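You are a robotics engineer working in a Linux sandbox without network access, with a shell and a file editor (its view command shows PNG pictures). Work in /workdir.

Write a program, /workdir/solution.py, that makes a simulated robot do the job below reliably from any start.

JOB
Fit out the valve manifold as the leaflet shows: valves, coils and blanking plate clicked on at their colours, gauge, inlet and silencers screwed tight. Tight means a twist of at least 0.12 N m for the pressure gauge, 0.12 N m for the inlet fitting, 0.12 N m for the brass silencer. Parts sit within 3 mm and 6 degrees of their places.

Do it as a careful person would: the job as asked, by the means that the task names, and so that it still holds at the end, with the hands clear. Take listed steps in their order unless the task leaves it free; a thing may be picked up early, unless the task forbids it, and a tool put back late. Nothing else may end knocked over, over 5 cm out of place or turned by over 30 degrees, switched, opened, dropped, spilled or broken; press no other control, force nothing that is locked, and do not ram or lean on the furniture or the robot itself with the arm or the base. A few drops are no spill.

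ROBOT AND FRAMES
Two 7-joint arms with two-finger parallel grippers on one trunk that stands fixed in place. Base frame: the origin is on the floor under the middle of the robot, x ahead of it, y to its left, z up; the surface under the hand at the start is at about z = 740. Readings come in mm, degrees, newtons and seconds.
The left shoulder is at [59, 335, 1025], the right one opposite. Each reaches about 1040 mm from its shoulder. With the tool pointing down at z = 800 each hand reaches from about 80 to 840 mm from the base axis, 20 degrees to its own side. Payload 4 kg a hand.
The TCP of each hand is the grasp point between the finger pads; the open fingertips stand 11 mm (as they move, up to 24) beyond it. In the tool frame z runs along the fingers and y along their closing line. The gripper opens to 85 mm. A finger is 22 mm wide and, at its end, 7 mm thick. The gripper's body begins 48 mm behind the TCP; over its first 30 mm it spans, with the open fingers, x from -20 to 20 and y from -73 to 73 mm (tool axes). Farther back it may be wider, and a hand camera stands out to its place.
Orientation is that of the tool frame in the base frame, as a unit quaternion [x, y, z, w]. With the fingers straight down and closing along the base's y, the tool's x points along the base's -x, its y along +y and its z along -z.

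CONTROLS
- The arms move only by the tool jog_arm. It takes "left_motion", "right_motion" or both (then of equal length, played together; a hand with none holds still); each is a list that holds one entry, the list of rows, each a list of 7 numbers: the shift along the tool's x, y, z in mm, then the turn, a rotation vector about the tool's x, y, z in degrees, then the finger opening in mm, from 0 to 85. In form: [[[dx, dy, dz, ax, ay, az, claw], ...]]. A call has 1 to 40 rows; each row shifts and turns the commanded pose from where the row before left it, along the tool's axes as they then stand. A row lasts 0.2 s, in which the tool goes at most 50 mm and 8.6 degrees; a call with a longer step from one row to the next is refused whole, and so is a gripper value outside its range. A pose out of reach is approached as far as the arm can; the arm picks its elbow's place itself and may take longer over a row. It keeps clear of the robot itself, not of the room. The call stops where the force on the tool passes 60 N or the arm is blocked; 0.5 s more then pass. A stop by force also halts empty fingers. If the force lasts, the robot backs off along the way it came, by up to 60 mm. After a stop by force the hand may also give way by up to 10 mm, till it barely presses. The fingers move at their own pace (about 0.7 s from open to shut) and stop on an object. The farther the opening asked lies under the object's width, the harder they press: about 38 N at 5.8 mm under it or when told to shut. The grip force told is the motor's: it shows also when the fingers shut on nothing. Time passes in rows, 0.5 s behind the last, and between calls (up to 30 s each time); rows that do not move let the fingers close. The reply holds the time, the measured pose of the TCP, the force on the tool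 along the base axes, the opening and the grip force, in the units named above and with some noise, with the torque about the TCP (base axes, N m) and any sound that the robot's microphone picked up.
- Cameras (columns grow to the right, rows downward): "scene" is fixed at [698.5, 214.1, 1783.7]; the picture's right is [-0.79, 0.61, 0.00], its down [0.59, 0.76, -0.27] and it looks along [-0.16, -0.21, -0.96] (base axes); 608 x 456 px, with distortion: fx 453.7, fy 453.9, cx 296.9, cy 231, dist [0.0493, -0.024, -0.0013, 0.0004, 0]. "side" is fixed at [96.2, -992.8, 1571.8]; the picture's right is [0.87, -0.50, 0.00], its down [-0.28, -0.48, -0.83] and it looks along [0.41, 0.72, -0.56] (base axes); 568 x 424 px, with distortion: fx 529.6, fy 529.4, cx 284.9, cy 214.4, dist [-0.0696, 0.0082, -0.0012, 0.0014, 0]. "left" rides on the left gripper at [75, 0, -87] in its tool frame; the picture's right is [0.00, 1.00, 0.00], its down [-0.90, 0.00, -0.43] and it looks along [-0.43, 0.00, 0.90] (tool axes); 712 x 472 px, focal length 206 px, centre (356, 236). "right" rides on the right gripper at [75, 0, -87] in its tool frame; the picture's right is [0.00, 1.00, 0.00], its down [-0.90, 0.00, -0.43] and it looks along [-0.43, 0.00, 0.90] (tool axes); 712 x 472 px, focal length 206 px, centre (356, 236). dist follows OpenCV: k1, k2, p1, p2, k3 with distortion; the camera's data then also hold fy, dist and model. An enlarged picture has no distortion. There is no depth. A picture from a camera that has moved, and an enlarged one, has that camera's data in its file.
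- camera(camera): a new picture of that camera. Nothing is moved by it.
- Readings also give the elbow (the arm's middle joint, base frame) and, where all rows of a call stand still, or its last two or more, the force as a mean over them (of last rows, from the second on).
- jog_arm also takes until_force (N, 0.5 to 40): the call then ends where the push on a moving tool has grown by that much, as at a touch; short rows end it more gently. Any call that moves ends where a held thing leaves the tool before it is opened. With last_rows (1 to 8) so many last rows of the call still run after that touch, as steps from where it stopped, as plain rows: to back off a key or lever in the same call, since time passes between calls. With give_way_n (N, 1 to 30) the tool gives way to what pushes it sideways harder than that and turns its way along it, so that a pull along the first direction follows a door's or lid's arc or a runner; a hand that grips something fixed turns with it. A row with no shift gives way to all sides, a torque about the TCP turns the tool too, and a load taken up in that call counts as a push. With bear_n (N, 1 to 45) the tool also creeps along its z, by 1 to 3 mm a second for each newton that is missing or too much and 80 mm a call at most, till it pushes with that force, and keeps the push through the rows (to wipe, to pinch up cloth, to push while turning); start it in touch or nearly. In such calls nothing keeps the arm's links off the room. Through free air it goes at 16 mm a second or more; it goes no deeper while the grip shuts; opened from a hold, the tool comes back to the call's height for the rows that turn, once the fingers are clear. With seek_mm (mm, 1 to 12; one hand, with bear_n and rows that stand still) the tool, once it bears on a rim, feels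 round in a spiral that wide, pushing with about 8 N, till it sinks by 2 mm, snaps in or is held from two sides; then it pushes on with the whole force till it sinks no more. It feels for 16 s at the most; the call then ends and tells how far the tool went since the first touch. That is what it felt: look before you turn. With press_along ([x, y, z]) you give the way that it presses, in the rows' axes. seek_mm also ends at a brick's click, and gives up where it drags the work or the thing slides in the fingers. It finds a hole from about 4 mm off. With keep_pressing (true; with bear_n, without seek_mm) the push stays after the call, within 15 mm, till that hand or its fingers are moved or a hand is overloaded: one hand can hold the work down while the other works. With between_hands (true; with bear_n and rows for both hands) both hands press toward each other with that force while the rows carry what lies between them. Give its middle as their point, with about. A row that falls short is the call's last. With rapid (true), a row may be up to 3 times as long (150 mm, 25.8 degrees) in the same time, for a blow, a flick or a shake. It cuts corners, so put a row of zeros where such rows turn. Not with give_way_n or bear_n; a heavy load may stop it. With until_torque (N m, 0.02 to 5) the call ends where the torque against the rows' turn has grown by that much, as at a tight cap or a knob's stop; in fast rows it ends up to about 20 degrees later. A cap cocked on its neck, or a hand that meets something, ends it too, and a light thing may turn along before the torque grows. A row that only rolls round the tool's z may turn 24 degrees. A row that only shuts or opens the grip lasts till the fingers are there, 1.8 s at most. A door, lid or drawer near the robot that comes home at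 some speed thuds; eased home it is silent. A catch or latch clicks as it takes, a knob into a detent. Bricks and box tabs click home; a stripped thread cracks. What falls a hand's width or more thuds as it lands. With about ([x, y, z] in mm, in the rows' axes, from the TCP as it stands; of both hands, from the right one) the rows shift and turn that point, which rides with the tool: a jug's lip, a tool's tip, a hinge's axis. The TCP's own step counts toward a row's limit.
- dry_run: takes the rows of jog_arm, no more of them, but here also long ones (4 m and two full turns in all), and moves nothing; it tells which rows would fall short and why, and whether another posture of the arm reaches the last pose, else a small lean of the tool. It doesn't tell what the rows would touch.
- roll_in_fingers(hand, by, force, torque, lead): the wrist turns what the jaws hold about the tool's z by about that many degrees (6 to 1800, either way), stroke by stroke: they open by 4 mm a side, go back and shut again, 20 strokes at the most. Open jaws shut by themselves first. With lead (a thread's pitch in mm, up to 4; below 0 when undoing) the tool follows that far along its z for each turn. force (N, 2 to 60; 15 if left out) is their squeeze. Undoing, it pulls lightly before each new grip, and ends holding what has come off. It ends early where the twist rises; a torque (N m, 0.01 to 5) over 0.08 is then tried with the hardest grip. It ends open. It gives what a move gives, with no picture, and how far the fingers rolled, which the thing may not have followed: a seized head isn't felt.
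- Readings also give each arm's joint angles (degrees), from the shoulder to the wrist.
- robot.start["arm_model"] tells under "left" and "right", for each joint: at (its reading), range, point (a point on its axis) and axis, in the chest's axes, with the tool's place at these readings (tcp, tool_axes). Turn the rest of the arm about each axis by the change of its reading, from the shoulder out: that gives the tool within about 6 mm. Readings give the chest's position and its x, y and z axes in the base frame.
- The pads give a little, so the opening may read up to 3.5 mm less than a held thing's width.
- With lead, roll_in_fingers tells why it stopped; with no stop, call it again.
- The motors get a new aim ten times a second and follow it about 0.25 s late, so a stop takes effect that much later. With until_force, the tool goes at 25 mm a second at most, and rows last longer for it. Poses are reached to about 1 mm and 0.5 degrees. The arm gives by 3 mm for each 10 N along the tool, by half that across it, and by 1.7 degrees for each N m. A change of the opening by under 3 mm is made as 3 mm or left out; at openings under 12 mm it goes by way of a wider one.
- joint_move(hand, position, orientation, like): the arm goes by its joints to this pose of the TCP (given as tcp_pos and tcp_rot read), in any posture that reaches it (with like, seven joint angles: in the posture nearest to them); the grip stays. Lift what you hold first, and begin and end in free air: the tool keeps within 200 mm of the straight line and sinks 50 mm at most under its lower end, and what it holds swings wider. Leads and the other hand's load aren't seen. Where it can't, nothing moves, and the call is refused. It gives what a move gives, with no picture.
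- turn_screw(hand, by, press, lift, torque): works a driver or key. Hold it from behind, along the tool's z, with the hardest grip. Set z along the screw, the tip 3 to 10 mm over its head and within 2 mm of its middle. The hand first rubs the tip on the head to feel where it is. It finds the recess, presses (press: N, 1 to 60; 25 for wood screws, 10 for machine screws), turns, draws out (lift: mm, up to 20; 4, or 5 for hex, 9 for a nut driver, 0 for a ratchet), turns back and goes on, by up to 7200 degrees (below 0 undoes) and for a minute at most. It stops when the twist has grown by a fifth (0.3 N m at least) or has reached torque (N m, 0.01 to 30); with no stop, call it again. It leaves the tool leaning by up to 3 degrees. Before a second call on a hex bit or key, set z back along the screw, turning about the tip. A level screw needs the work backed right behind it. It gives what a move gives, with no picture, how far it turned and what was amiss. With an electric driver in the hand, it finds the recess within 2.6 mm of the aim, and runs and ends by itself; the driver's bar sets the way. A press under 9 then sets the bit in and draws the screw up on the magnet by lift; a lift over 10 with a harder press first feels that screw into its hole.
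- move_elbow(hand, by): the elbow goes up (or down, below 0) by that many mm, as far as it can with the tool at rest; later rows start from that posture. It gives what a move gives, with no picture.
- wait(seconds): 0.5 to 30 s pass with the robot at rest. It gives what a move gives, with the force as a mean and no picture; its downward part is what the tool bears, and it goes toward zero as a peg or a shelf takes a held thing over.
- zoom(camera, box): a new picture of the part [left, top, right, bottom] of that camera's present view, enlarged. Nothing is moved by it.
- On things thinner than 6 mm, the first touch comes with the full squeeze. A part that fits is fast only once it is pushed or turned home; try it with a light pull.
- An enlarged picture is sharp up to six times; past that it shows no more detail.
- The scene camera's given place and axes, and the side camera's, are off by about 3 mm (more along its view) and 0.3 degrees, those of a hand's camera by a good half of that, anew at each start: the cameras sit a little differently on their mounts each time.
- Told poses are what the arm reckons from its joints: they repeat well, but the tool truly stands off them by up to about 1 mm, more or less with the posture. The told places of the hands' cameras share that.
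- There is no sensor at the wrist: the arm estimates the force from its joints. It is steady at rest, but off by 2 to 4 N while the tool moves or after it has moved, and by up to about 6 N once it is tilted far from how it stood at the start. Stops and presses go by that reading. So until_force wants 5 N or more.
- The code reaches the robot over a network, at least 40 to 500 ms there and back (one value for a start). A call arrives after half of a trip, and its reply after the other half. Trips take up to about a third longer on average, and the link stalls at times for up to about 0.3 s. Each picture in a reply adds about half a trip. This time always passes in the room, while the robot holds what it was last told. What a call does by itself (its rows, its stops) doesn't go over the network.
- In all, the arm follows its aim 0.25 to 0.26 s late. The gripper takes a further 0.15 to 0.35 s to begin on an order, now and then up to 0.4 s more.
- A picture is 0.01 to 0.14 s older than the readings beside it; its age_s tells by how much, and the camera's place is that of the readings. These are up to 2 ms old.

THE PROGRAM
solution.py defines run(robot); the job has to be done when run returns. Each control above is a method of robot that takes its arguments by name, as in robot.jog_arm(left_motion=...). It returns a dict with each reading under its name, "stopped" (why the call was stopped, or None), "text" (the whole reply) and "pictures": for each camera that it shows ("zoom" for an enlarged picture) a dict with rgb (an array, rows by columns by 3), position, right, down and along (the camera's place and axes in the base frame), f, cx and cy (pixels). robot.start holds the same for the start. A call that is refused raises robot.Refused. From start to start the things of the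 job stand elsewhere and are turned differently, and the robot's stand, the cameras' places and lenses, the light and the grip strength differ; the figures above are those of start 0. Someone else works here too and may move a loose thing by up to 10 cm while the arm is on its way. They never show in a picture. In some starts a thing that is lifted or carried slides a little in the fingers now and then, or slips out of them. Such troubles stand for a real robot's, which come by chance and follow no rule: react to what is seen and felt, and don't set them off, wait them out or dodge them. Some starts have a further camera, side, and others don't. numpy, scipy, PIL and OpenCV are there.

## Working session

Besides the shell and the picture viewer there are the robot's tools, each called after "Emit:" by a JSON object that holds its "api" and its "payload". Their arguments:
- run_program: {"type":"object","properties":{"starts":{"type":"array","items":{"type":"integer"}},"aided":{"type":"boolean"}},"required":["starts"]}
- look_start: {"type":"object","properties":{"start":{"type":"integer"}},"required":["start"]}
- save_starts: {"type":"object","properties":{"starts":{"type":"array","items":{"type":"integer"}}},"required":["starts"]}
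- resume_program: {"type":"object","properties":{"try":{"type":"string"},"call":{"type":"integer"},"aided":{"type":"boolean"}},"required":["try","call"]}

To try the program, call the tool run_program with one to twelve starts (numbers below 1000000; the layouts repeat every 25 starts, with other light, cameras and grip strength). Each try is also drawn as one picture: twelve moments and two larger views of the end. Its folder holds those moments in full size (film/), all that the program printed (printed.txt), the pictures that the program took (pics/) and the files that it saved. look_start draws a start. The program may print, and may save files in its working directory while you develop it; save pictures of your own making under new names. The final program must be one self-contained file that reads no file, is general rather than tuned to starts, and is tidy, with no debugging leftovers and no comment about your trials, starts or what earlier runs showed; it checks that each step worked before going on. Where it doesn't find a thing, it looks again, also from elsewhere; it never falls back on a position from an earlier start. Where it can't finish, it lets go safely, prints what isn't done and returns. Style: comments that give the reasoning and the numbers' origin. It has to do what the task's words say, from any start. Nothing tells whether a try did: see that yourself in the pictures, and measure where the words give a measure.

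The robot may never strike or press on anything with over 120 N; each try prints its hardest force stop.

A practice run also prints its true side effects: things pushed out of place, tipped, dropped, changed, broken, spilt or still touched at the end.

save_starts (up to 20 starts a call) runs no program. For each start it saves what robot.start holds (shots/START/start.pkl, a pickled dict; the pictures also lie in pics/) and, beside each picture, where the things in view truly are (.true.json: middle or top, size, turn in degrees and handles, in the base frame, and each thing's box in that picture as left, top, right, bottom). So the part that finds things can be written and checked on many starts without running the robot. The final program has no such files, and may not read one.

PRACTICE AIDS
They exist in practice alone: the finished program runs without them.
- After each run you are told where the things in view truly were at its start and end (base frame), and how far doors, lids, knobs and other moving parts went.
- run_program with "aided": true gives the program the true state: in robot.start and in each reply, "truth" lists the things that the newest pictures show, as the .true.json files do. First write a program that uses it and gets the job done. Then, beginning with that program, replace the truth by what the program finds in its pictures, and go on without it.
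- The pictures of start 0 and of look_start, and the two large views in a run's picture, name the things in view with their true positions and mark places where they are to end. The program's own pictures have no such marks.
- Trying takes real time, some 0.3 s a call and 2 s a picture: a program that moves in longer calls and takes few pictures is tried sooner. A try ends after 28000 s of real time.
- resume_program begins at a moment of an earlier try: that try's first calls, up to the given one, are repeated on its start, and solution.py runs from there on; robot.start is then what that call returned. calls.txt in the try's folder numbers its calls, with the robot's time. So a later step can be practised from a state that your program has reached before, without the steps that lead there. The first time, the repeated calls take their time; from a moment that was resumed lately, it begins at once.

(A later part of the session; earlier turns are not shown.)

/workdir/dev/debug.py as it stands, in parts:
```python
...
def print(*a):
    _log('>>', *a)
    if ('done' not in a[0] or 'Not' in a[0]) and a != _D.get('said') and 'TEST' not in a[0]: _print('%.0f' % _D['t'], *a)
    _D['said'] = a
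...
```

View /workdir/runs/029_start13/film.png

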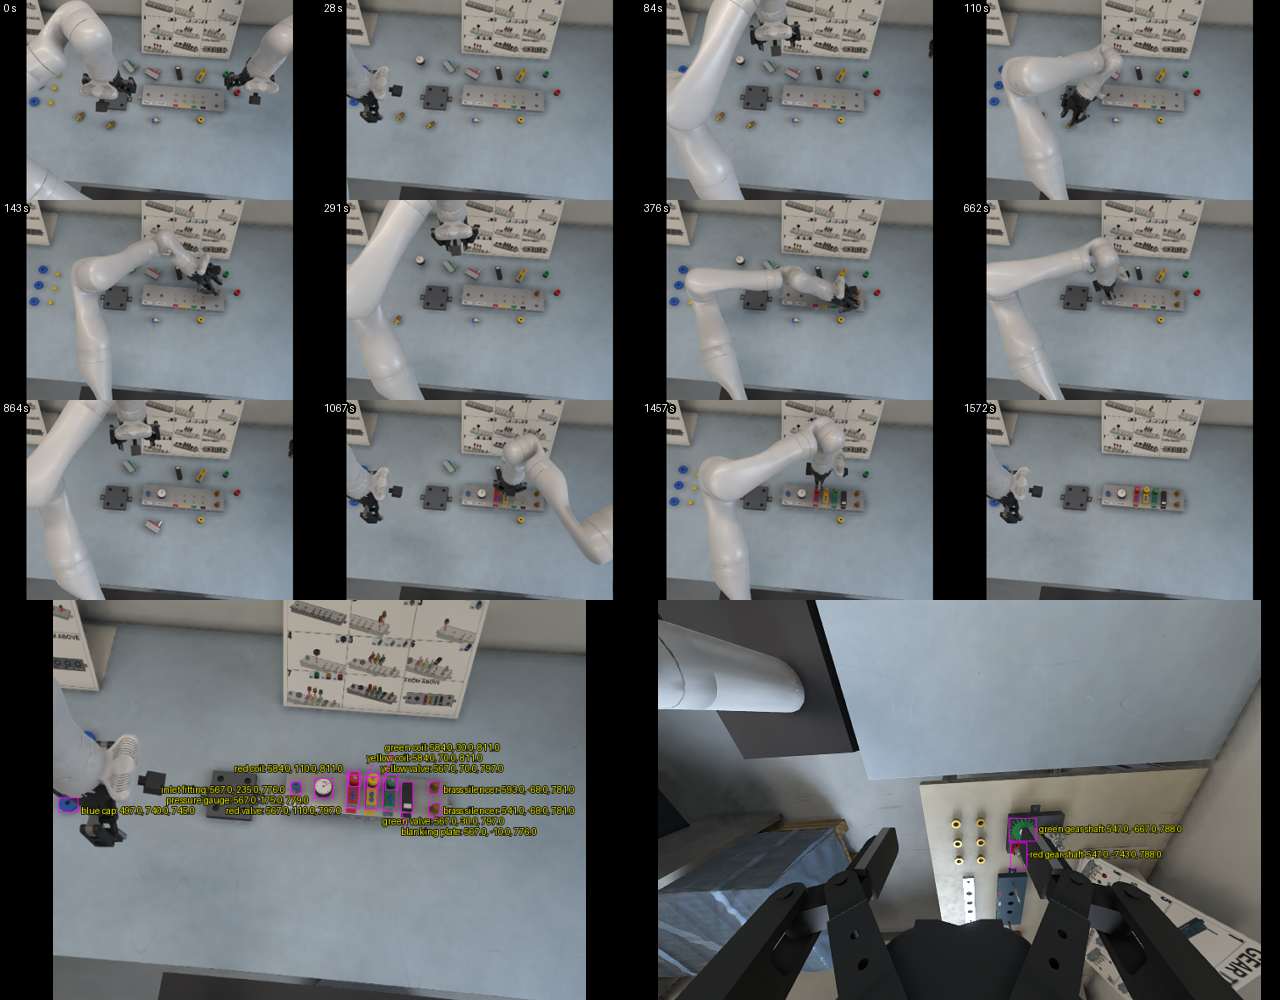

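```bash
cd /workdir && cat dev/debug.py | head -120; awk '{print $4}' runs/029_start13/calls.txt | uniq -c | awk '$1>=4 && $2=="dry_run"' | wc -l; grep -n move_elbow runs/029_start13/calls.txt | head -60
```

```text
# ===== development add-on (not part of the final program)
import time as _time, traceback as _tb, pickle as _pk
np.set_printoptions(precision=1, suppress=True, linewidth=220)
_D = dict(t=0.0, n=0, truth=[], calls=0, depth=0, pics=[], last=None)
_LOG = open('log.txt', 'w')
def _log(*a):
    _LOG.write('%6.1f #%-4d' % (_D['t'], _D['calls']) + '  ' * _D['depth'] + ' '.join(str(x) for x in a) + '\n'); _LOG.flush()
_print = print
def print(*a):
    _log('>>', *a)
    if ('done' not in a[0] or 'Not' in a[0]) and a != _D.get('said') and 'TEST' not in a[0]: _print('%.0f' % _D['t'], *a)
    _D['said'] = a
def _P(T):
    return '%s z%s x%s' % (T[:3, 3], (T[:3, 2] * 100).round().astype(int), (T[:3, 0] * 100).round().astype(int))
class _Proxy:
    def __init__(s, r): s._r = r; s.start = r.start; s.Refused = r.Refused; _D['t'] = r.start['t']
    def __getattr__(s, name):
        f = getattr(s._r, name)
        def g(**k):
            rep = f(**k); _D['calls'] += 1
            _D['t'] = rep.get('t', _D['t'])
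            if rep.get('truth') is not None: _D['truth'] = rep['truth']
            if name == 'dry_run':
                short = [v for kk, v in rep.items() if 'short' in kk]
                if 'row' in str(short): _log('dry', str(rep['text'])[:300].replace('\n', ' | '))
            elif name == 'zoom': pass
            else:
                side = k.get('hand') or ('left' if 'left_motion' in k else 'right')
                if name == 'wait': side = 'left'
                rows = k.get(side + '_motion', [[]])[0]
                _log('.', name[:4], side[0], len(rows), {a: b for a, b in k.items() if 'motion' not in a and a != 'hand'} or '', np.array(rep[side + '_tcp_pos']), 'F', np.array(rep[side + '_contact_force']), 'w', rep[side + '_width'],
                     *(['STOP', rep['stopped']] if rep.get('stopped') else []), *(['HEARD', rep['heard']] if rep.get('heard') else []),
                     *(['rolled', rep.get('fingers rolled'), rep.get('strokes')] if name.startswith('roll') else []),
                     )
            return rep
        return g
def _overlay(pic, bodies, name):
    im = pic.rgb.copy()
    for sh, pl in bodies:
        if pl is None: continue
        try: P, N, i, o = edge_points(pic, sh, pl, np.zeros(pic.rgb.shape[:2], np.uint8))
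        except Exception: continue
        for p in pic.project(P): cv2.circle(im, tuple(np.rint(p * 8).astype(int).tolist()), 7, (255, 0, 255), -1, cv2.LINE_AA, 3)
    fn = 'o%03d_%s.jpg' % (_D['n'], name.replace(' ', '_')); _D['n'] += 1
    cv2.imwrite(fn, im[..., ::-1]); return fn
def _err(shape, name, place):
    if place is None: return 'NONE'
    m = apply(place, shape.middle); tr = _D['truth']
    if isinstance(tr, dict): tr = tr.get('things', [])
    c = [t for t in tr if t['name'].split()[-1] == name.split()[-1] and ('silencer' in name or t['name'] == name)]
    if not c: return ''
    t = min(c, key=lambda t: norm(np.array(t['centre']) - m))
    return 'ERR %s truth tilt %s yaw %s' % (m - t['centre'], t.get('tilt'), t.get('yaw'))
_pic = Arm.picture
def _picture(self, *a, **k):
    p = _pic(self, *a, **k); _D['last'] = p
    _D['pics'].append(dict(n=_D['n'], call=_D['calls'], side=self.side, eye=p.eye, focal=p.focal, centre=p.centre, tint=p.tint, tool=self.pose, width=self.width, truth=_D['truth'],
                           png=cv2.imencode('.png', p.rgb)[1]))
    return p
Arm.picture = _picture
def _wrap(cls, name, after=None):
    f = getattr(cls, name, None)
    if f is None: return
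    def g(self, *a, **k):
        _log(name, *[x.name if isinstance(x, Part) else x.side if isinstance(x, Arm) else '' for x in a]); _D['depth'] += 1
        try:
            r = f(self, *a, **k)
            if after: after(self, r, *a, **k)
            return r
        except Setback as e:
            if name in ('look_in_hand',) and _D['last'] is not None: _log(_overlay(_D['last'], [(a[0].shape, a[1].arm.pose @ a[1].held)], 'FAIL_' + name))
            raise
        finally: _D['depth'] -= 1
    setattr(cls, name, g)
def _a_rec(self, r, arm, shape, near, part=None, expected=None, **k):
    nm = part.name if part else 'holder'; r = r.place
    _log('->', 'near', near, _P(r) if r is not None else None, _err(shape, nm, r), _D.get('qs'), _overlay(_D['last'], [(shape, r)], nm))
def _a_hand(self, r, part, step, *a, **k):
    pl = step.arm.pose @ step.held
    _log('->', _P(pl), 'held', _P(step.held), _err(part.shape, part.name, pl), _D.get('qs'), _overlay(_D['last'], [(part.shape, pl), (MANIFOLD, self.manifold)], 'hand_' + part.name))
def _a_step(self, s, *a, **k):
    if s is None: return _log('-> no step')
    _log('->', s.arm.side, 'w', s.width, s.slack, 'final' if s.final else 'stage', 'tool', _P(s.tool), 'to', _P(s.target @ inv(s.held)))
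def _a_fix(self, r, *a, **k):
    _log('-> manifold', _P(self.manifold), turn_of(self.manifold), [(_P(p)) for _, p in self.fixtures[1:]], [a.lens_error for a in self.arms],
         self.leaflet)
_wrap(Job, 'on_stem', lambda self, r, arms, part: part.base and _log('->', r is not None and _P(r), _err(part.shape, part.name, r), _D.get('fq'))); _wrap(Job, 'recognise', _a_rec); _wrap(Job, 'look_in_hand', _a_hand); _wrap(Planner, 'first_step', _a_step); _wrap(Job, 'find_fixtures', _a_fix)
for _n in 'survey carry pick put_down insert let_go fasten screw click advance shove make_room'.split(): _wrap(Job, _n)
for _n in 'press feel_down'.split(): _wrap(Arm, _n)
def _a_travel(self, r, *a, **k):
    _log('posture', self.side[0], 'elbow off %.0f' % norm(self.elbow - self.posture(self.pose)[0]), 'dy %.0f' % ((self.elbow - self.posture(self.pose)[0]) @ self.outward), 'roll err %.0f' % (self.joints[6] * self.outward[1] - self.wrist_angles(self.pose)[1]), self.joints.round().astype(int))
_wrap(Arm, 'travel', _a_travel)
_locate = locate
def _nm(sh):
    for n, s in (('brass silencer', SILENCER), ('inlet fitting', INLET), ('pressure gauge', GAUGE), ('blanking plate', PLATE), ('manifold', MANIFOLD), ('holder', HOLDER)):
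        if s is sh: return n
    return sh.key + (' valve' if sh.height == 58 else ' coil')
def locate(picture, shape, near, relief, levels, covers, last=None):
    r = _locate(picture, shape, near, relief, levels, covers, last); known = relief.bodies
    _D['pics'][-1]['locate'] = dict(name=_nm(shape), near=near, levels=levels, known=[(_nm(s), p) for s, p in known], covers=[(_nm(s), p) for s, p in covers[1:]], last=last, found=tuple(r))
    _D['qs'] = 'q%.2f/%.2f' % (r.quality, r.score)
    return r
_held = fit_held
def fit_held(picture, shape, tool, held, covers):
    r = _held(picture, shape, tool, held, covers)
    _D['pics'][-1]['held'] = dict(name=_nm(shape), held=held, found=tuple(r)); _D['qs'] = 'q%.2f/%.2f' % (r.quality, r.score)
    return r
def _fakes():
    _cl = Job.click; _sc = Job.screw
    def _click(self, part, arm, tool):
        part.n = getattr(part, 'n', 0) + 1
        _cl(self, part, arm, tool)
        if part.n <= 2 and part.name in ('yellow valve', 'blanking plate', 'red coil'): part.clicked = False; raise Setback('FAKE no click')
    def _screw(self, part, arm, tool):
        part.n = getattr(part, 'n', 0) + 1
        if part.n <= 2 and part.name in ('front silencer', 'pressure gauge', 'inlet fitting'): raise Setback('FAKE not tight')
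        _sc(self, part, arm, tool)
    Job.click = _click; Job.screw = _screw
24
2:2 4.1 s move_elbow
68:68 141.5 s move_elbow
74:74 144.5 s move_elbow
84:84 148.1 s move_elbow
94:94 151.9 s move_elbow
169:169 387.4 s move_elbow
175:175 390.2 s move_elbow
185:185 393.8 s move_elbow
195:195 397.5 s move_elbow
235:235 552.7 s move_elbow
248:248 667.3 s move_elbow
282:282 821.0 s move_elbow
296:296 838.1 s move_elbow
427:427 1095.0 s move_elbow
511:511 1262.3 s move_elbow
521:521 1266.0 s move_elbow
531:531 1269.8 s move_elbow
541:541 1273.5 s move_elbow
551:551 1285.9 s move_elbow
558:558 1298.0 s move_elbow
567:567 1316.5 s move_elbow
650:650 1442.0 s move_elbow
660:660 1446.2 s move_elbow
670:670 1450.3 s move_elbow
680:680 1454.1 s move_elbow
690:690 1458.1 s move_elbow
```

```bash
cd /workdir && cp solution.py dev/solution_v029.py && cat > solution.py <<'EOF'
import numpy as np
def run(robot):
    s = robot.start
    print({k: v for k, v in s.items() if k.startswith('left') or k in ('t',)})
    print(s.get('text'))
    if 'arm_model' in s: print(s['arm_model']['left'])
    r = robot.move_elbow(hand='left', by=300)
    print(r['text'])
    r = robot.dry_run(left_motion=[[[0,0,-20,0,0,0,40]]])
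    print(r['text'])
    r = robot.dry_run(left_motion=[[[0,0,0,0,0,60,40]]])
    print(r['text'])
    r = robot.dry_run(left_motion=[[[0,0,0,0,0,-60,40]]])
    print(r['text'])
EOF
sed -n 120,200p dev/debug.py; python - <<'EOF'
import pickle,glob
s=pickle.load(open(sorted(glob.glob('/workdir/shots/*/start.pkl'))[0],'rb'))
print(s['arm_model']['left']['range'], s['arm_model']['right']['range'])
EOF
```

```text
    Job.click = _click; Job.screw = _screw
def _drops():
    _ins = Job.insert; _rng = np.random.default_rng(DROPS)
    def _insert(self, part, step, relief):
        if getattr(part, 'dropped', False): return _ins(self, part, step, relief)
        part.dropped = True
        self.fly(part, step)
        _rng = np.random.default_rng(int(abs(step.tool[0, 3]) * 10) + DROPS)
        d = np.r_[_rng.uniform(-55, 40), _rng.uniform(-45, 45) + (40 if 'silencer' in part.name else 0), 0]
        step.arm.nudge(d, pace=20); step.arm.grip(step.width + 20)
        raise Setback('TEST DROP at %s' % (step.arm.pose @ step.held)[:3, 3])
    Job.insert = _insert
_fit = fit
def fit(picture, shape, place, *a, **k):
    r = _fit(picture, shape, place, *a, **k); _D['fq'] = 'q%.2f' % r[1]
    if shape is MANIFOLD or (shape.height == 58 and a and a[0][5] < 0.5): _log('fit base q%.2f' % r[1], (r[0] - place)[:3, 3])
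    return r
FAKE_X = 501.0
_run = run
def run(robot):
    t0 = _time.process_time()
    if DROPS < 0:
        _sv = Job.survey
        def _survey(self):
            _sv(self)
            if not hasattr(self, 'once'):
                self.once = 1
                for p in self.parts:
                    if self.seated(p): p.fast = True; p.place = pose(p.place[:3, :3], self.seat(p)[:3, 3]); _print('fast', p.name)
        Job.survey = _survey
    if DROPS > 0: (_fakes if abs(robot.start['left_tcp_pos'][0] - FAKE_X) < 0.3 else _drops)()
    try: _run(_Proxy(robot))
    except Exception: _log(_tb.format_exc()); _print(_tb.format_exc()[-300:])
    _print('t %.0f calls %d pics %d cpu %.0f' % (_D['t'], _D['calls'], len(_D['pics']), _time.process_time() - t0))
    _pk.dump(_D['pics'], open('pics.pkl', 'wb'))
[[-175.0, 175.0], [-126.0, 126.0], [-175.0, 175.0], [2.0, 145.0], [-175.0, 175.0], [-117.0, 117.0], [-175.0, 175.0]] [[-175.0, 175.0], [-126.0, 126.0], [-175.0, 175.0], [2.0, 145.0], [-175.0, 175.0], [-117.0, 117.0], [-175.0, 175.0]]
```

Emit:
{"api": "resume_program", "payload": {"try": "029_start13", "call": 67}}

```text
start 13: the program ran to its end; ended at 142 s after 4 calls; force stops 0; side effects: none; picture: runs/030_start13/film.png
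truly, at the start (base frame, mm): inlet fitting middle [456.0, 190.0, 751.0], turned 99.0 degrees; pressure gauge middle [717.0, 475.0, 759.0], turned 166.0 degrees; brass silencer middle [447.0, 522.0, 750.0], turned -34.0 degrees; brass silencer middle [419.0, 384.0, 750.0], turned -44.0 degrees; red valve middle [689.0, 221.0, 751.0], turned -40.0 degrees; yellow valve middle [686.0, 0.0, 769.0], turned -117.0 degrees; green valve middle [714.0, 329.0, 751.0], turned -60.0 degrees; blanking plate middle [695.0, 104.0, 748.0], turned 105.0 degrees; red coil middle [617.0, -164.0, 753.0], turned -134.0 degrees; yellow coil middle [473.0, -3.0, 753.0], turned 153.0 degrees; green coil middle [704.0, -114.0, 753.0], turned 138.0 degrees; leaflet middle [886.0, 80.0, 873.0], turned -90.0 degrees
truly, at the end (base frame, mm): inlet fitting middle [456.0, 190.0, 751.0], turned 99.0 degrees; pressure gauge middle [717.0, 475.0, 759.0], turned 166.0 degrees; brass silencer middle [447.0, 522.0, 750.0], turned -34.0 degrees; brass silencer middle [593.0, -68.0, 785.0], turned 74.0 degrees; red valve middle [689.0, 221.0, 751.0], turned -40.0 degrees; yellow valve middle [686.0, 0.0, 769.0], turned -117.0 degrees; green valve middle [714.0, 329.0, 751.0], turned -60.0 degrees; blanking plate middle [695.0, 104.0, 748.0], turned 105.0 degrees; red coil middle [617.0, -164.0, 753.0], turned -134.0 degrees; yellow coil middle [473.0, -3.0, 753.0], turned 153.0 degrees; green coil middle [704.0, -114.0, 753.0], turned 138.0 degrees; leaflet middle [886.0, 80.0, 873.0], turned -90.0 degrees; green gear shaft middle [547.0, -667.0, 788.0], turned -90.0 degrees; red gear shaft middle [547.0, -743.0, 788.0], turned -90.0 degrees; white gear shaft middle [637.0, -705.0, 782.0],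 turned -90.0 degrees
r_force': 0.1, 'left_joint angles': [164.2, -88.2, 93.8, 67.5, 39.5, 60.4, 67.7], 'left_elbow': [468.1, 432.9, 1043.9], "left joints allow a turn about the tool's z of": [120.0, -280.0]}
t: 138.4
left_tcp_pos: [597.5, -49.5, 846.4]
left_tcp_rot: [-0.547, 0.712, -0.265, -0.352]
left_contact_force: [-0.9, 1.2, 2.1]
left_torque: [0.17, -0.48, 0.21]
left_width: 40.8
left_finger_force: 0.1
left_joint angles: [164.2, -88.2, 93.8, 67.5, 39.5, 60.4, 67.7]
left_elbow: [468.1, 432.9, 1043.9]
right_tcp_pos: [398.9, -478.9, 1060.6]
right_tcp_rot: [0.726, 0.688, 0.001, -0.001]
right_contact_force: [1.2, 1.4, 2.9]
right_torque: [-0.18, 0.23, -0.05]
right_width: 85.3
right_finger_force: 0.0
right_joint angles: [-39.8, 9.8, -18.8, 93.6, 3.1, 77.2, 107.5]
right_elbow: [110.0, -378.8, 1439.9]
left joints allow a turn about the tool's z of: [120.0, -280.0]
chest position: [0.2, 0.1, 1024.8]
chest axes: [[1.0, 0.0, 0.0], [0.0, 1.0, 0.0], [0.0, 0.0, 1.0]]
{'at': [126.48, -42.47, 75.45, 89.82, 41.58, 99.84, 132.74], 'range': [[-175.0, 175.0], [-126.0, 126.0], [-175.0, 175.0], [2.0, 145.0], [-175.0, 175.0], [-117.0, 117.0], [-175.0, 175.0]], 'point': [[60.0, 330.0, -128.4], [64.3, 326.8, 0.0], [153.9, 437.2, 155.2], [234.4, 548.7, 314.5], [369.9, 395.4, 354.6], [440.7, 318.7, 372.8], [440.7, 318.5, 205.3]], 'axis': [[0.0, 0.0, -1.0], [0.8041, -0.5945, 0.0], [0.4014, 0.5429, 0.7376], [0.6265, 0.4247, -0.6535], [0.6694, -0.7227, 0.172], [0.7336, 0.6796, 0.0004], [0.0011, -0.0006, -1.0]], 'slides': [False, False, False, False, False, False, False], 'tcp': [440.9, 318.4, 63.3], 'tool_axes': [[-1.0, -0.0013, -0.0011], [-0.0013, 1.0, -0.0006], [0.0011, -0.0006, -1.0]]}
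t: 141.5
left_tcp_pos: [597.8, -49.5, 846.1]
left_tcp_rot: [-0.547, 0.712, -0.265, -0.352]
left_contact_force: [-1.3, 1.1, 3.0]
left_torque: [0.25, -0.59, 0.36]
left_width: 40.8
left_finger_force: 0.1
left_joint angles: [173.9, -67.5, 140.2, 66.9, -19.3, 56.2, 103.7]
left_elbow: [447.1, 354.9, 1189.1]
left hand out of reach, approached as far as the arm can: row 1
right_tcp_pos: [398.9, -478.9, 1060.6]
right_tcp_rot: [0.726, 0.688, 0.001, -0.001]
right_contact_force: [1.2, 1.5, 2.9]
right_torque: [-0.19, 0.23, -0.05]
right_width: 85.3
right_finger_force: 0.1
right_joint angles: [-39.8, 9.8, -18.8, 93.7, 3.1, 77.2, 107.5]
right_elbow: [110.0, -378.8, 1439.9]
chest position: [0.2, 0.1, 1024.8]
chest axes: [[1.0, 0.0, 0.0], [0.0, 1.0, 0.0], [0.0, 0.0, 1.0]]
every row is in reach
every row is in reach
every row is in reach
```

```bash
cd /workdir && cp dev/solution_v029.py solution.py && python - <<'EOF'
import pickle,glob,re
for f in sorted(glob.glob('/workdir/shots/*/start.pkl'), key=lambda f:int(f.split('/')[-2])):
    s=pickle.load(open(f,'rb'))
    n=int(f.split('/')[-2])
    print(n, n%25, s['left_tcp_pos'], s['left_joint angles'], s['right_tcp_pos'], s['right_joint angles'])
EOF
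grep -l "can't reach" runs/*/printed.txt; grep -rn "joint_move" dev/*.py src/*.py | head
```

```text
0 0 [511.2, 184.3, 1030.1] [-5.5, 28.2, -38.1, 78.6, 17.3, 79.1, 147.6] [501.0, -211.3, 1043.4] [-16.9, 29.1, -52.3, 80.1, 22.9, 81.8, 144.9]
1 1 [516.5, 168.4, 1016.8] [2.8, 27.9, -26.7, 78.5, 12.5, 76.5, 150.2] [474.3, -266.1, 1019.9] [-37.1, 38.6, -80.7, 90.1, 38.2, 84.0, 134.3]
2 2 [439.7, 134.7, 1084.3] [11.0, 17.4, -22.5, 80.1, 6.6, 83.8, 146.7] [454.9, -298.2, 1034.2] [-45.2, 38.3, -87.2, 92.2, 38.4, 86.5, 136.0]
3 3 [420.5, 185.4, 1081.8] [-23.1, 20.6, -63.5, 86.5, 18.5, 84.4, 139.2] [424.7, -176.1, 1097.4] [-17.1, 18.8, -55.9, 82.9, 15.5, 86.4, 141.6]
4 4 [510.0, 185.6, 1030.8] [-5.4, 27.8, -37.3, 78.8, 16.7, 79.0, 148.2] [473.2, -267.1, 1086.3] [-35.1, 30.0, -73.3, 80.5, 28.6, 90.1, 144.1]
5 5 [418.2, 192.0, 1081.8] [-2.3, 12.0, -29.0, 88.0, 5.8, 81.5, 152.9] [505.2, -199.6, 1026.7] [-14.7, 30.6, -51.4, 80.9, 23.9, 79.8, 143.1]
6 6 [456.4, 294.3, 1058.4] [-41.6, 26.8, -71.1, 88.4, 25.4, 83.1, 149.4] [519.7, -157.2, 1011.6] [-3.5, 32.0, -41.0, 77.5, 20.7, 77.9, 142.8]
7 7 [538.0, 75.3, 1013.7] [13.7, 36.3, -28.0, 65.4, 16.3, 81.9, 140.8] [464.8, -282.4, 1021.3] [-41.2, 39.1, -84.2, 92.0, 39.1, 84.7, 134.4]
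8 8 [526.6, 133.4, 1004.8] [2.1, 33.4, -36.5, 75.0, 19.5, 77.8, 141.9] [487.2, -239.6, 1031.1] [-26.8, 30.8, -63.0, 85.4, 27.6, 80.6, 142.5]
9 9 [451.9, 86.7, 1069.2] [18.7, 22.2, -20.0, 75.9, 7.4, 83.1, 141.8] [482.2, -251.2, 1059.4] [-28.8, 28.1, -63.0, 82.9, 25.0, 83.9, 145.9]
10 10 [421.5, 184.5, 1094.6] [4.0, 11.9, -22.4, 85.2, 4.6, 83.8, 153.6] [434.0, -151.1, 1053.2] [-3.5, 19.2, -40.2, 86.7, 12.4, 78.6, 142.4]
11 11 [413.8, 200.2, 1096.2] [-32.7, 26.7, -81.7, 86.0, 26.4, 89.9, 131.9] [498.5, -217.5, 1049.2] [-18.6, 28.8, -53.9, 80.0, 23.1, 82.5, 145.2]
12 12 [525.8, 349.3, 1035.1] [32.6, 29.0, 57.4, 81.9, -24.4, 82.1, -155.3] [444.8, -117.0, 1076.3] [8.6, 20.4, -29.8, 78.8, 10.0, 83.5, 141.9]
100 0 [501.0, 210.8, 997.3] [-9.4, 27.2, -37.6, 86.4, 17.0, 72.3, 149.8] [469.8, -273.8, 1074.2] [-38.6, 34.4, -81.6, 83.2, 34.0, 90.8, 139.2]
101 1 [499.7, 213.6, 1062.0] [-1.9, 22.1, -25.1, 78.2, 9.3, 81.7, 157.1] [405.0, -218.0, 1093.0] [-36.2, 19.8, -74.4, 88.7, 19.0, 86.0, 141.2]
102 2 [522.2, 150.5, 1002.1] [-0.1, 32.0, -36.3, 77.7, 18.8, 76.3, 143.6] [462.1, -287.1, 1095.5] [-40.7, 29.2, -77.3, 81.6, 28.5, 91.1, 145.8]
103 3 [436.1, 145.1, 1071.7] [8.5, 16.7, -24.0, 83.4, 6.8, 81.3, 147.4] [416.2, -194.9, 1098.0] [-28.7, 21.9, -71.5, 85.2, 20.7, 87.7, 137.7]
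104 4 [522.1, 150.7, 988.6] [-0.8, 32.8, -37.2, 79.3, 19.9, 74.5, 142.7] [463.5, -285.0, 1085.6] [-40.5, 30.5, -78.3, 82.8, 29.9, 90.3, 144.1]
105 5 [495.0, 223.8, 1002.2] [-12.6, 26.2, -39.6, 87.5, 17.1, 72.6, 150.7] [476.6, -261.3, 1035.4] [-34.2, 32.7, -72.0, 87.4, 31.2, 82.6, 140.8]
106 6 [469.6, 339.9, 1014.2] [126.1, -38.5, 94.0, 95.8, 38.8, 82.9, 143.4] [439.7, -134.1, 1056.1] [0.1, 20.7, -38.9, 84.1, 13.0, 79.7, 140.5]
107 7 [373.6, 43.5, 1029.3] [38.0, 17.2, -5.8, 89.2, 1.8, 73.7, 136.0] [523.0, -347.9, 1015.4] [-40.3, 39.2, -70.3, 82.4, 36.8, 83.8, 150.4]
108 8 [519.2, 160.1, 1003.3] [-3.1, 31.8, -39.4, 78.8, 20.2, 76.4, 143.2] [492.4, -229.6, 999.1] [-22.9, 31.7, -57.8, 88.3, 27.4, 75.3, 141.9]
109 9 [524.5, 141.5, 1027.3] [-0.8, 32.9, -41.0, 73.0, 21.1, 81.6, 141.5] [410.2, -208.3, 1097.0] [-33.1, 20.6, -73.3, 87.0, 19.8, 86.9, 139.8]
110 10 [427.3, 171.5, 1076.1] [3.4, 14.0, -25.8, 86.3, 6.2, 80.9, 150.5] [428.8, -165.4, 1083.3] [-8.7, 17.7, -44.9, 84.0, 12.4, 83.5, 143.7]
111 11 [528.0, 278.4, 1010.5] [-22.3, 31.0, -47.1, 81.7, 22.8, 77.1, 154.2] [502.8, -207.0, 1045.2] [-16.1, 29.4, -52.4, 79.2, 23.2, 82.3, 144.3]
112 12 [473.1, 267.3, 1039.2] [-16.9, 19.3, -35.2, 88.2, 11.3, 76.2, 160.5] [530.0, -118.9, 1026.6] [5.1, 33.5, -35.1, 70.0, 18.7, 82.0, 141.9]
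125 0 [511.9, 182.0, 1013.9] [-5.9, 29.3, -39.0, 80.4, 18.4, 76.8, 146.3] [416.0, -195.8, 1083.6] [-29.0, 22.2, -71.2, 87.5, 21.0, 85.3, 137.4]
126 1 [518.0, 164.4, 1027.6] [-1.4, 29.5, -35.5, 76.3, 16.9, 79.4, 146.4] [517.4, -261.2, 1011.6] [-23.9, 32.0, -53.7, 83.2, 25.9, 77.8, 148.9]
127 2 [438.3, 137.9, 1045.9] [8.3, 18.4, -25.7, 86.4, 8.1, 77.0, 145.5] [485.0, -244.8, 1038.2] [-27.4, 29.5, -62.1, 85.1, 26.2, 81.0, 144.3]
128 3 [514.8, 174.1, 1010.7] [-3.3, 29.5, -36.2, 79.9, 17.4, 76.2, 146.6] [433.8, -151.6, 1051.5] [-5.7, 19.9, -43.5, 87.1, 13.8, 78.4, 141.1]
129 4 [419.6, 187.8, 1070.1] [-5.1, 13.3, -33.7, 89.3, 7.5, 79.6, 150.8] [503.0, -206.2, 1032.9] [-17.4, 31.2, -55.3, 80.7, 25.5, 81.3, 142.2]
130 5 [487.4, 239.6, 1021.2] [-14.2, 23.4, -38.2, 87.2, 14.8, 74.6, 154.5] [472.6, -269.0, 1031.2] [-37.7, 37.4, -80.8, 88.9, 37.0, 85.2, 135.6]
131 6 [443.3, 314.5, 1086.0] [48.3, 13.7, 59.4, 89.6, -11.8, 83.5, -168.3] [439.8, -134.6, 1095.8] [2.5, 19.1, -35.8, 77.9, 11.1, 86.4, 142.5]
132 7 [537.6, 78.0, 1047.1] [14.7, 35.1, -26.5, 60.8, 14.8, 87.2, 142.4] [502.4, -369.6, 1002.7] [34.1, 28.7, 61.1, 90.6, -25.8, 75.9, -149.6]
133 8 [431.5, 159.9, 1058.6] [-2.6, 17.4, -36.8, 87.1, 10.5, 78.9, 145.0] [476.7, -261.8, 1009.4] [-27.5, 26.6, -54.7, 91.1, 22.4, 74.0, 149.2]
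134 9 [449.5, 102.7, 1033.1] [8.4, 23.5, -32.6, 83.2, 12.7, 76.8, 138.2] [475.6, -263.2, 1034.0] [-36.2, 36.9, -79.3, 87.8, 36.3, 85.4, 136.1]
135 10 [427.0, 170.7, 1093.5] [4.3, 13.6, -24.8, 83.5, 5.7, 84.1, 151.0] [501.0, -212.1, 1039.4] [-18.2, 30.1, -54.8, 80.6, 24.5, 81.6, 143.5]
136 11 [535.0, 323.0, 1003.1] [-33.0, 36.7, -59.9, 81.6, 31.7, 79.6, 152.6] [445.1, -115.0, 1041.3] [6.9, 21.9, -32.5, 83.8, 11.9, 77.7, 139.9]
137 12 [485.3, 244.8, 1037.4] [-30.9, 34.9, -73.1, 85.1, 33.4, 84.5, 137.7] [515.0, -172.3, 1000.0] [-7.5, 32.4, -44.6, 80.8, 22.7, 76.0, 141.9]
150 0 [527.9, 130.1, 1020.5] [6.8, 31.4, -28.5, 72.5, 14.7, 79.5, 145.6] [497.3, -290.7, 1053.7] [-34.5, 31.8, -67.0, 81.7, 29.1, 85.3, 148.4]
151 1 [505.8, 199.3, 1018.2] [-10.3, 28.4, -42.5, 82.2, 19.3, 76.8, 147.0] [503.1, -206.5, 989.5] [-15.0, 31.3, -49.0, 86.5, 24.2, 73.2, 143.1]
152 2 [523.9, 144.7, 997.1] [-0.7, 33.4, -38.9, 77.4, 20.8, 76.4, 141.5] [473.8, -266.4, 1083.0] [-35.1, 30.5, -74.0, 81.1, 29.4, 89.8, 143.6]
153 3 [497.2, 219.5, 1019.0] [-9.4, 24.9, -35.4, 84.8, 14.6, 75.0, 152.7] [491.6, -233.1, 1036.0] [-26.1, 32.2, -65.0, 83.7, 29.2, 82.3, 140.7]
154 4 [498.8, 215.9, 1004.5] [-9.3, 26.1, -36.2, 86.1, 15.8, 73.0, 151.3] [463.5, -284.1, 1015.7] [-41.6, 39.8, -84.7, 92.9, 39.8, 84.2, 133.7]
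155 5 [411.6, 204.9, 1089.0] [-4.8, 10.3, -29.3, 88.6, 5.0, 82.4, 155.2] [490.2, -234.8, 1000.9] [-24.8, 32.0, -60.0, 88.6, 28.2, 75.8, 141.5]
156 6 [510.8, 269.5, 1025.2] [-32.3, 39.5, -74.3, 82.6, 37.9, 85.9, 139.1] [443.2, -122.6, 1054.1] [3.4, 21.5, -36.5, 82.8, 12.8, 79.8, 139.7]
157 7 [454.3, 72.9, 1092.8] [20.9, 23.3, -19.6, 69.9, 7.6, 88.2, 140.6] [476.0, -262.8, 1088.0] [-33.8, 29.8, -72.1, 79.7, 28.2, 90.2, 144.2]
158 8 [447.0, 105.2, 1048.4] [7.5, 22.9, -33.7, 81.4, 12.6, 79.5, 138.7] [490.1, -234.8, 1026.9] [-26.1, 31.7, -63.4, 85.4, 28.5, 80.3, 141.4]
159 9 [453.2, 75.9, 1085.2] [23.1, 22.5, -15.3, 71.9, 5.8, 86.4, 142.4] [516.9, -266.2, 1028.6] [-24.9, 31.3, -54.8, 81.2, 25.5, 80.4, 149.9]
160 10 [490.5, 235.1, 1026.7] [-22.7, 28.6, -55.4, 85.4, 23.7, 78.4, 145.8] [525.1, -139.1, 1019.1] [1.2, 32.5, -37.2, 73.8, 19.3, 79.9, 142.6]
161 11 [478.2, 257.6, 1066.9] [-7.4, 17.5, -23.6, 83.3, 6.9, 80.7, 163.7] [503.3, -205.3, 1047.2] [-16.8, 30.4, -54.8, 78.7, 24.6, 83.3, 143.0]
162 12 [456.9, 294.3, 1082.2] [-40.8, 24.8, -69.4, 84.8, 23.1, 86.2, 151.7] [505.5, -198.3, 999.7] [-15.4, 32.6, -52.8, 84.3, 26.3, 76.1, 140.7]
175 0 [526.4, 135.2, 1002.1] [5.0, 32.0, -30.3, 75.6, 16.0, 76.5, 144.8] [417.3, -192.8, 1075.7] [-17.7, 15.7, -50.5, 88.7, 12.1, 81.2, 146.4]
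176 1 [423.8, 178.1, 1075.7] [-1.7, 14.0, -31.3, 87.1, 7.3, 80.9, 150.0] [424.1, -177.8, 1084.1] [-11.6, 16.3, -45.7, 85.5, 11.6, 83.0, 145.6]
177 2 [440.1, 133.0, 1045.9] [1.2, 20.9, -37.4, 85.4, 12.7, 78.0, 140.6] [456.6, -294.9, 1056.7] [-44.4, 35.3, -85.1, 88.7, 35.2, 88.2, 139.2]
178 3 [526.6, 251.6, 1014.8] [-27.8, 41.2, -71.5, 80.4, 38.8, 85.3, 138.0] [436.2, -145.9, 1096.3] [3.0, 17.3, -32.2, 79.5, 9.1, 85.8, 145.3]
179 4 [419.8, 187.7, 1066.8] [-7.8, 14.0, -37.4, 89.6, 8.6, 79.2, 149.6] [467.9, -277.5, 1012.1] [-40.0, 39.9, -83.4, 92.6, 39.9, 83.6, 133.4]
180 5 [503.3, 204.5, 1044.0] [-15.8, 29.8, -52.7, 79.1, 23.5, 82.4, 143.9] [497.2, -218.9, 1028.9] [-19.5, 29.8, -54.7, 83.1, 24.3, 79.5, 144.1]
181 6 [453.4, 300.1, 1027.1] [-44.8, 32.4, -78.3, 93.4, 32.0, 80.8, 142.8] [454.1, -75.3, 1062.3] [20.3, 23.4, -19.6, 75.4, 7.7, 82.5, 140.7]
182 7 [446.7, 110.2, 1050.1] [7.5, 22.2, -32.7, 81.8, 12.0, 79.4, 139.5] [561.1, -408.9, 1020.9] [25.4, 39.1, 66.7, 75.2, -35.5, 87.5, -142.6]
183 8 [435.5, 148.0, 1097.2] [8.6, 15.9, -23.5, 79.8, 6.3, 85.5, 148.2] [494.0, -227.5, 1042.4] [-25.4, 32.9, -66.2, 82.2, 30.1, 84.0, 139.7]
184 9 [445.3, 111.0, 1056.6] [2.1, 23.7, -41.6, 80.8, 15.5, 81.4, 136.5] [468.4, -275.6, 1076.8] [-38.3, 31.6, -77.6, 83.2, 30.8, 89.3, 142.5]
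185 10 [418.4, 190.7, 1084.5] [-2.1, 12.0, -29.0, 87.5, 5.9, 82.0, 152.7] [430.9, -160.6, 1056.3] [-7.3, 18.8, -43.8, 87.5, 13.1, 78.9, 142.6]
186 11 [502.1, 207.4, 1047.4] [-4.6, 23.9, -30.7, 79.4, 12.1, 79.8, 154.0] [509.8, -187.5, 1043.6] [-10.7, 29.9, -47.6, 76.9, 21.7, 82.5, 144.2]
187 12 [461.8, 286.6, 1079.9] [-38.4, 25.0, -67.7, 84.2, 23.1, 85.9, 151.1] [510.5, -187.3, 1007.9] [-11.3, 31.6, -48.0, 81.7, 23.6, 77.0, 142.3]
200 0 [446.2, 110.0, 1044.2] [7.3, 22.4, -32.9, 82.7, 12.2, 78.5, 139.4] [470.5, -272.0, 1008.8] [-38.5, 39.9, -82.1, 92.3, 39.8, 83.2, 133.1]
201 1 [434.4, 149.8, 1086.7] [-7.7, 20.2, -48.2, 81.2, 15.0, 85.1, 140.0] [484.4, -245.9, 1032.9] [-30.1, 33.0, -69.0, 85.9, 30.9, 82.3, 140.1]
202 2 [441.9, 127.1, 1074.7] [6.5, 19.4, -30.8, 80.5, 9.9, 82.7, 142.8] [481.3, -253.2, 1056.3] [-33.0, 34.2, -75.4, 83.3, 33.0, 87.4, 138.7]
203 3 [507.1, 195.4, 1001.0] [-14.4, 32.5, -51.8, 83.6, 25.8, 76.3, 141.0] [499.1, -214.9, 1027.3] [-19.4, 30.7, -55.9, 82.8, 25.4, 79.8, 142.8]
204 4 [528.3, 126.3, 1011.4] [6.2, 32.4, -30.5, 73.3, 16.1, 78.4, 144.2] [427.1, -171.1, 1070.4] [-10.7, 17.7, -46.4, 86.7, 12.9, 81.1, 143.6]
205 5 [523.3, 146.2, 989.7] [3.5, 31.6, -30.2, 78.7, 15.9, 73.9, 145.5] [418.3, -190.8, 1070.3] [-16.5, 15.8, -49.2, 89.3, 12.1, 80.3, 146.3]
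206 6 [483.6, 249.1, 990.8] [-10.3, 22.4, -29.7, 92.4, 11.8, 68.3, 158.1] [512.9, -180.0, 1022.4] [-9.0, 30.9, -45.8, 78.9, 22.0, 79.2, 143.3]
207 7 [520.3, 158.9, 1003.5] [-2.5, 31.9, -38.7, 78.4, 19.8, 76.6, 143.3] [438.4, -321.5, 1093.6] [-51.7, 31.1, -87.7, 86.2, 31.1, 92.1, 145.6]
runs/014_start1/printed.txt
runs/018_start7/printed.txt
runs/024_start10/printed.txt
runs/024_start100/printed.txt
runs/029_start13/printed.txt
dev/collect_old.py:58:        r=s.take(s.robot.joint_move(hand=s.side,position=T[:3,3].tolist(),orientation=Rotation.from_matrix(T[:3,:3]).as_quat().tolist(),like=np.degrees(q).tolist()))
dev/lib1.py:58:        r=s.take(s.robot.joint_move(hand=s.side,position=T[:3,3].tolist(),orientation=Rotation.from_matrix(T[:3,:3]).as_quat().tolist(),like=np.degrees(q).tolist()))
```

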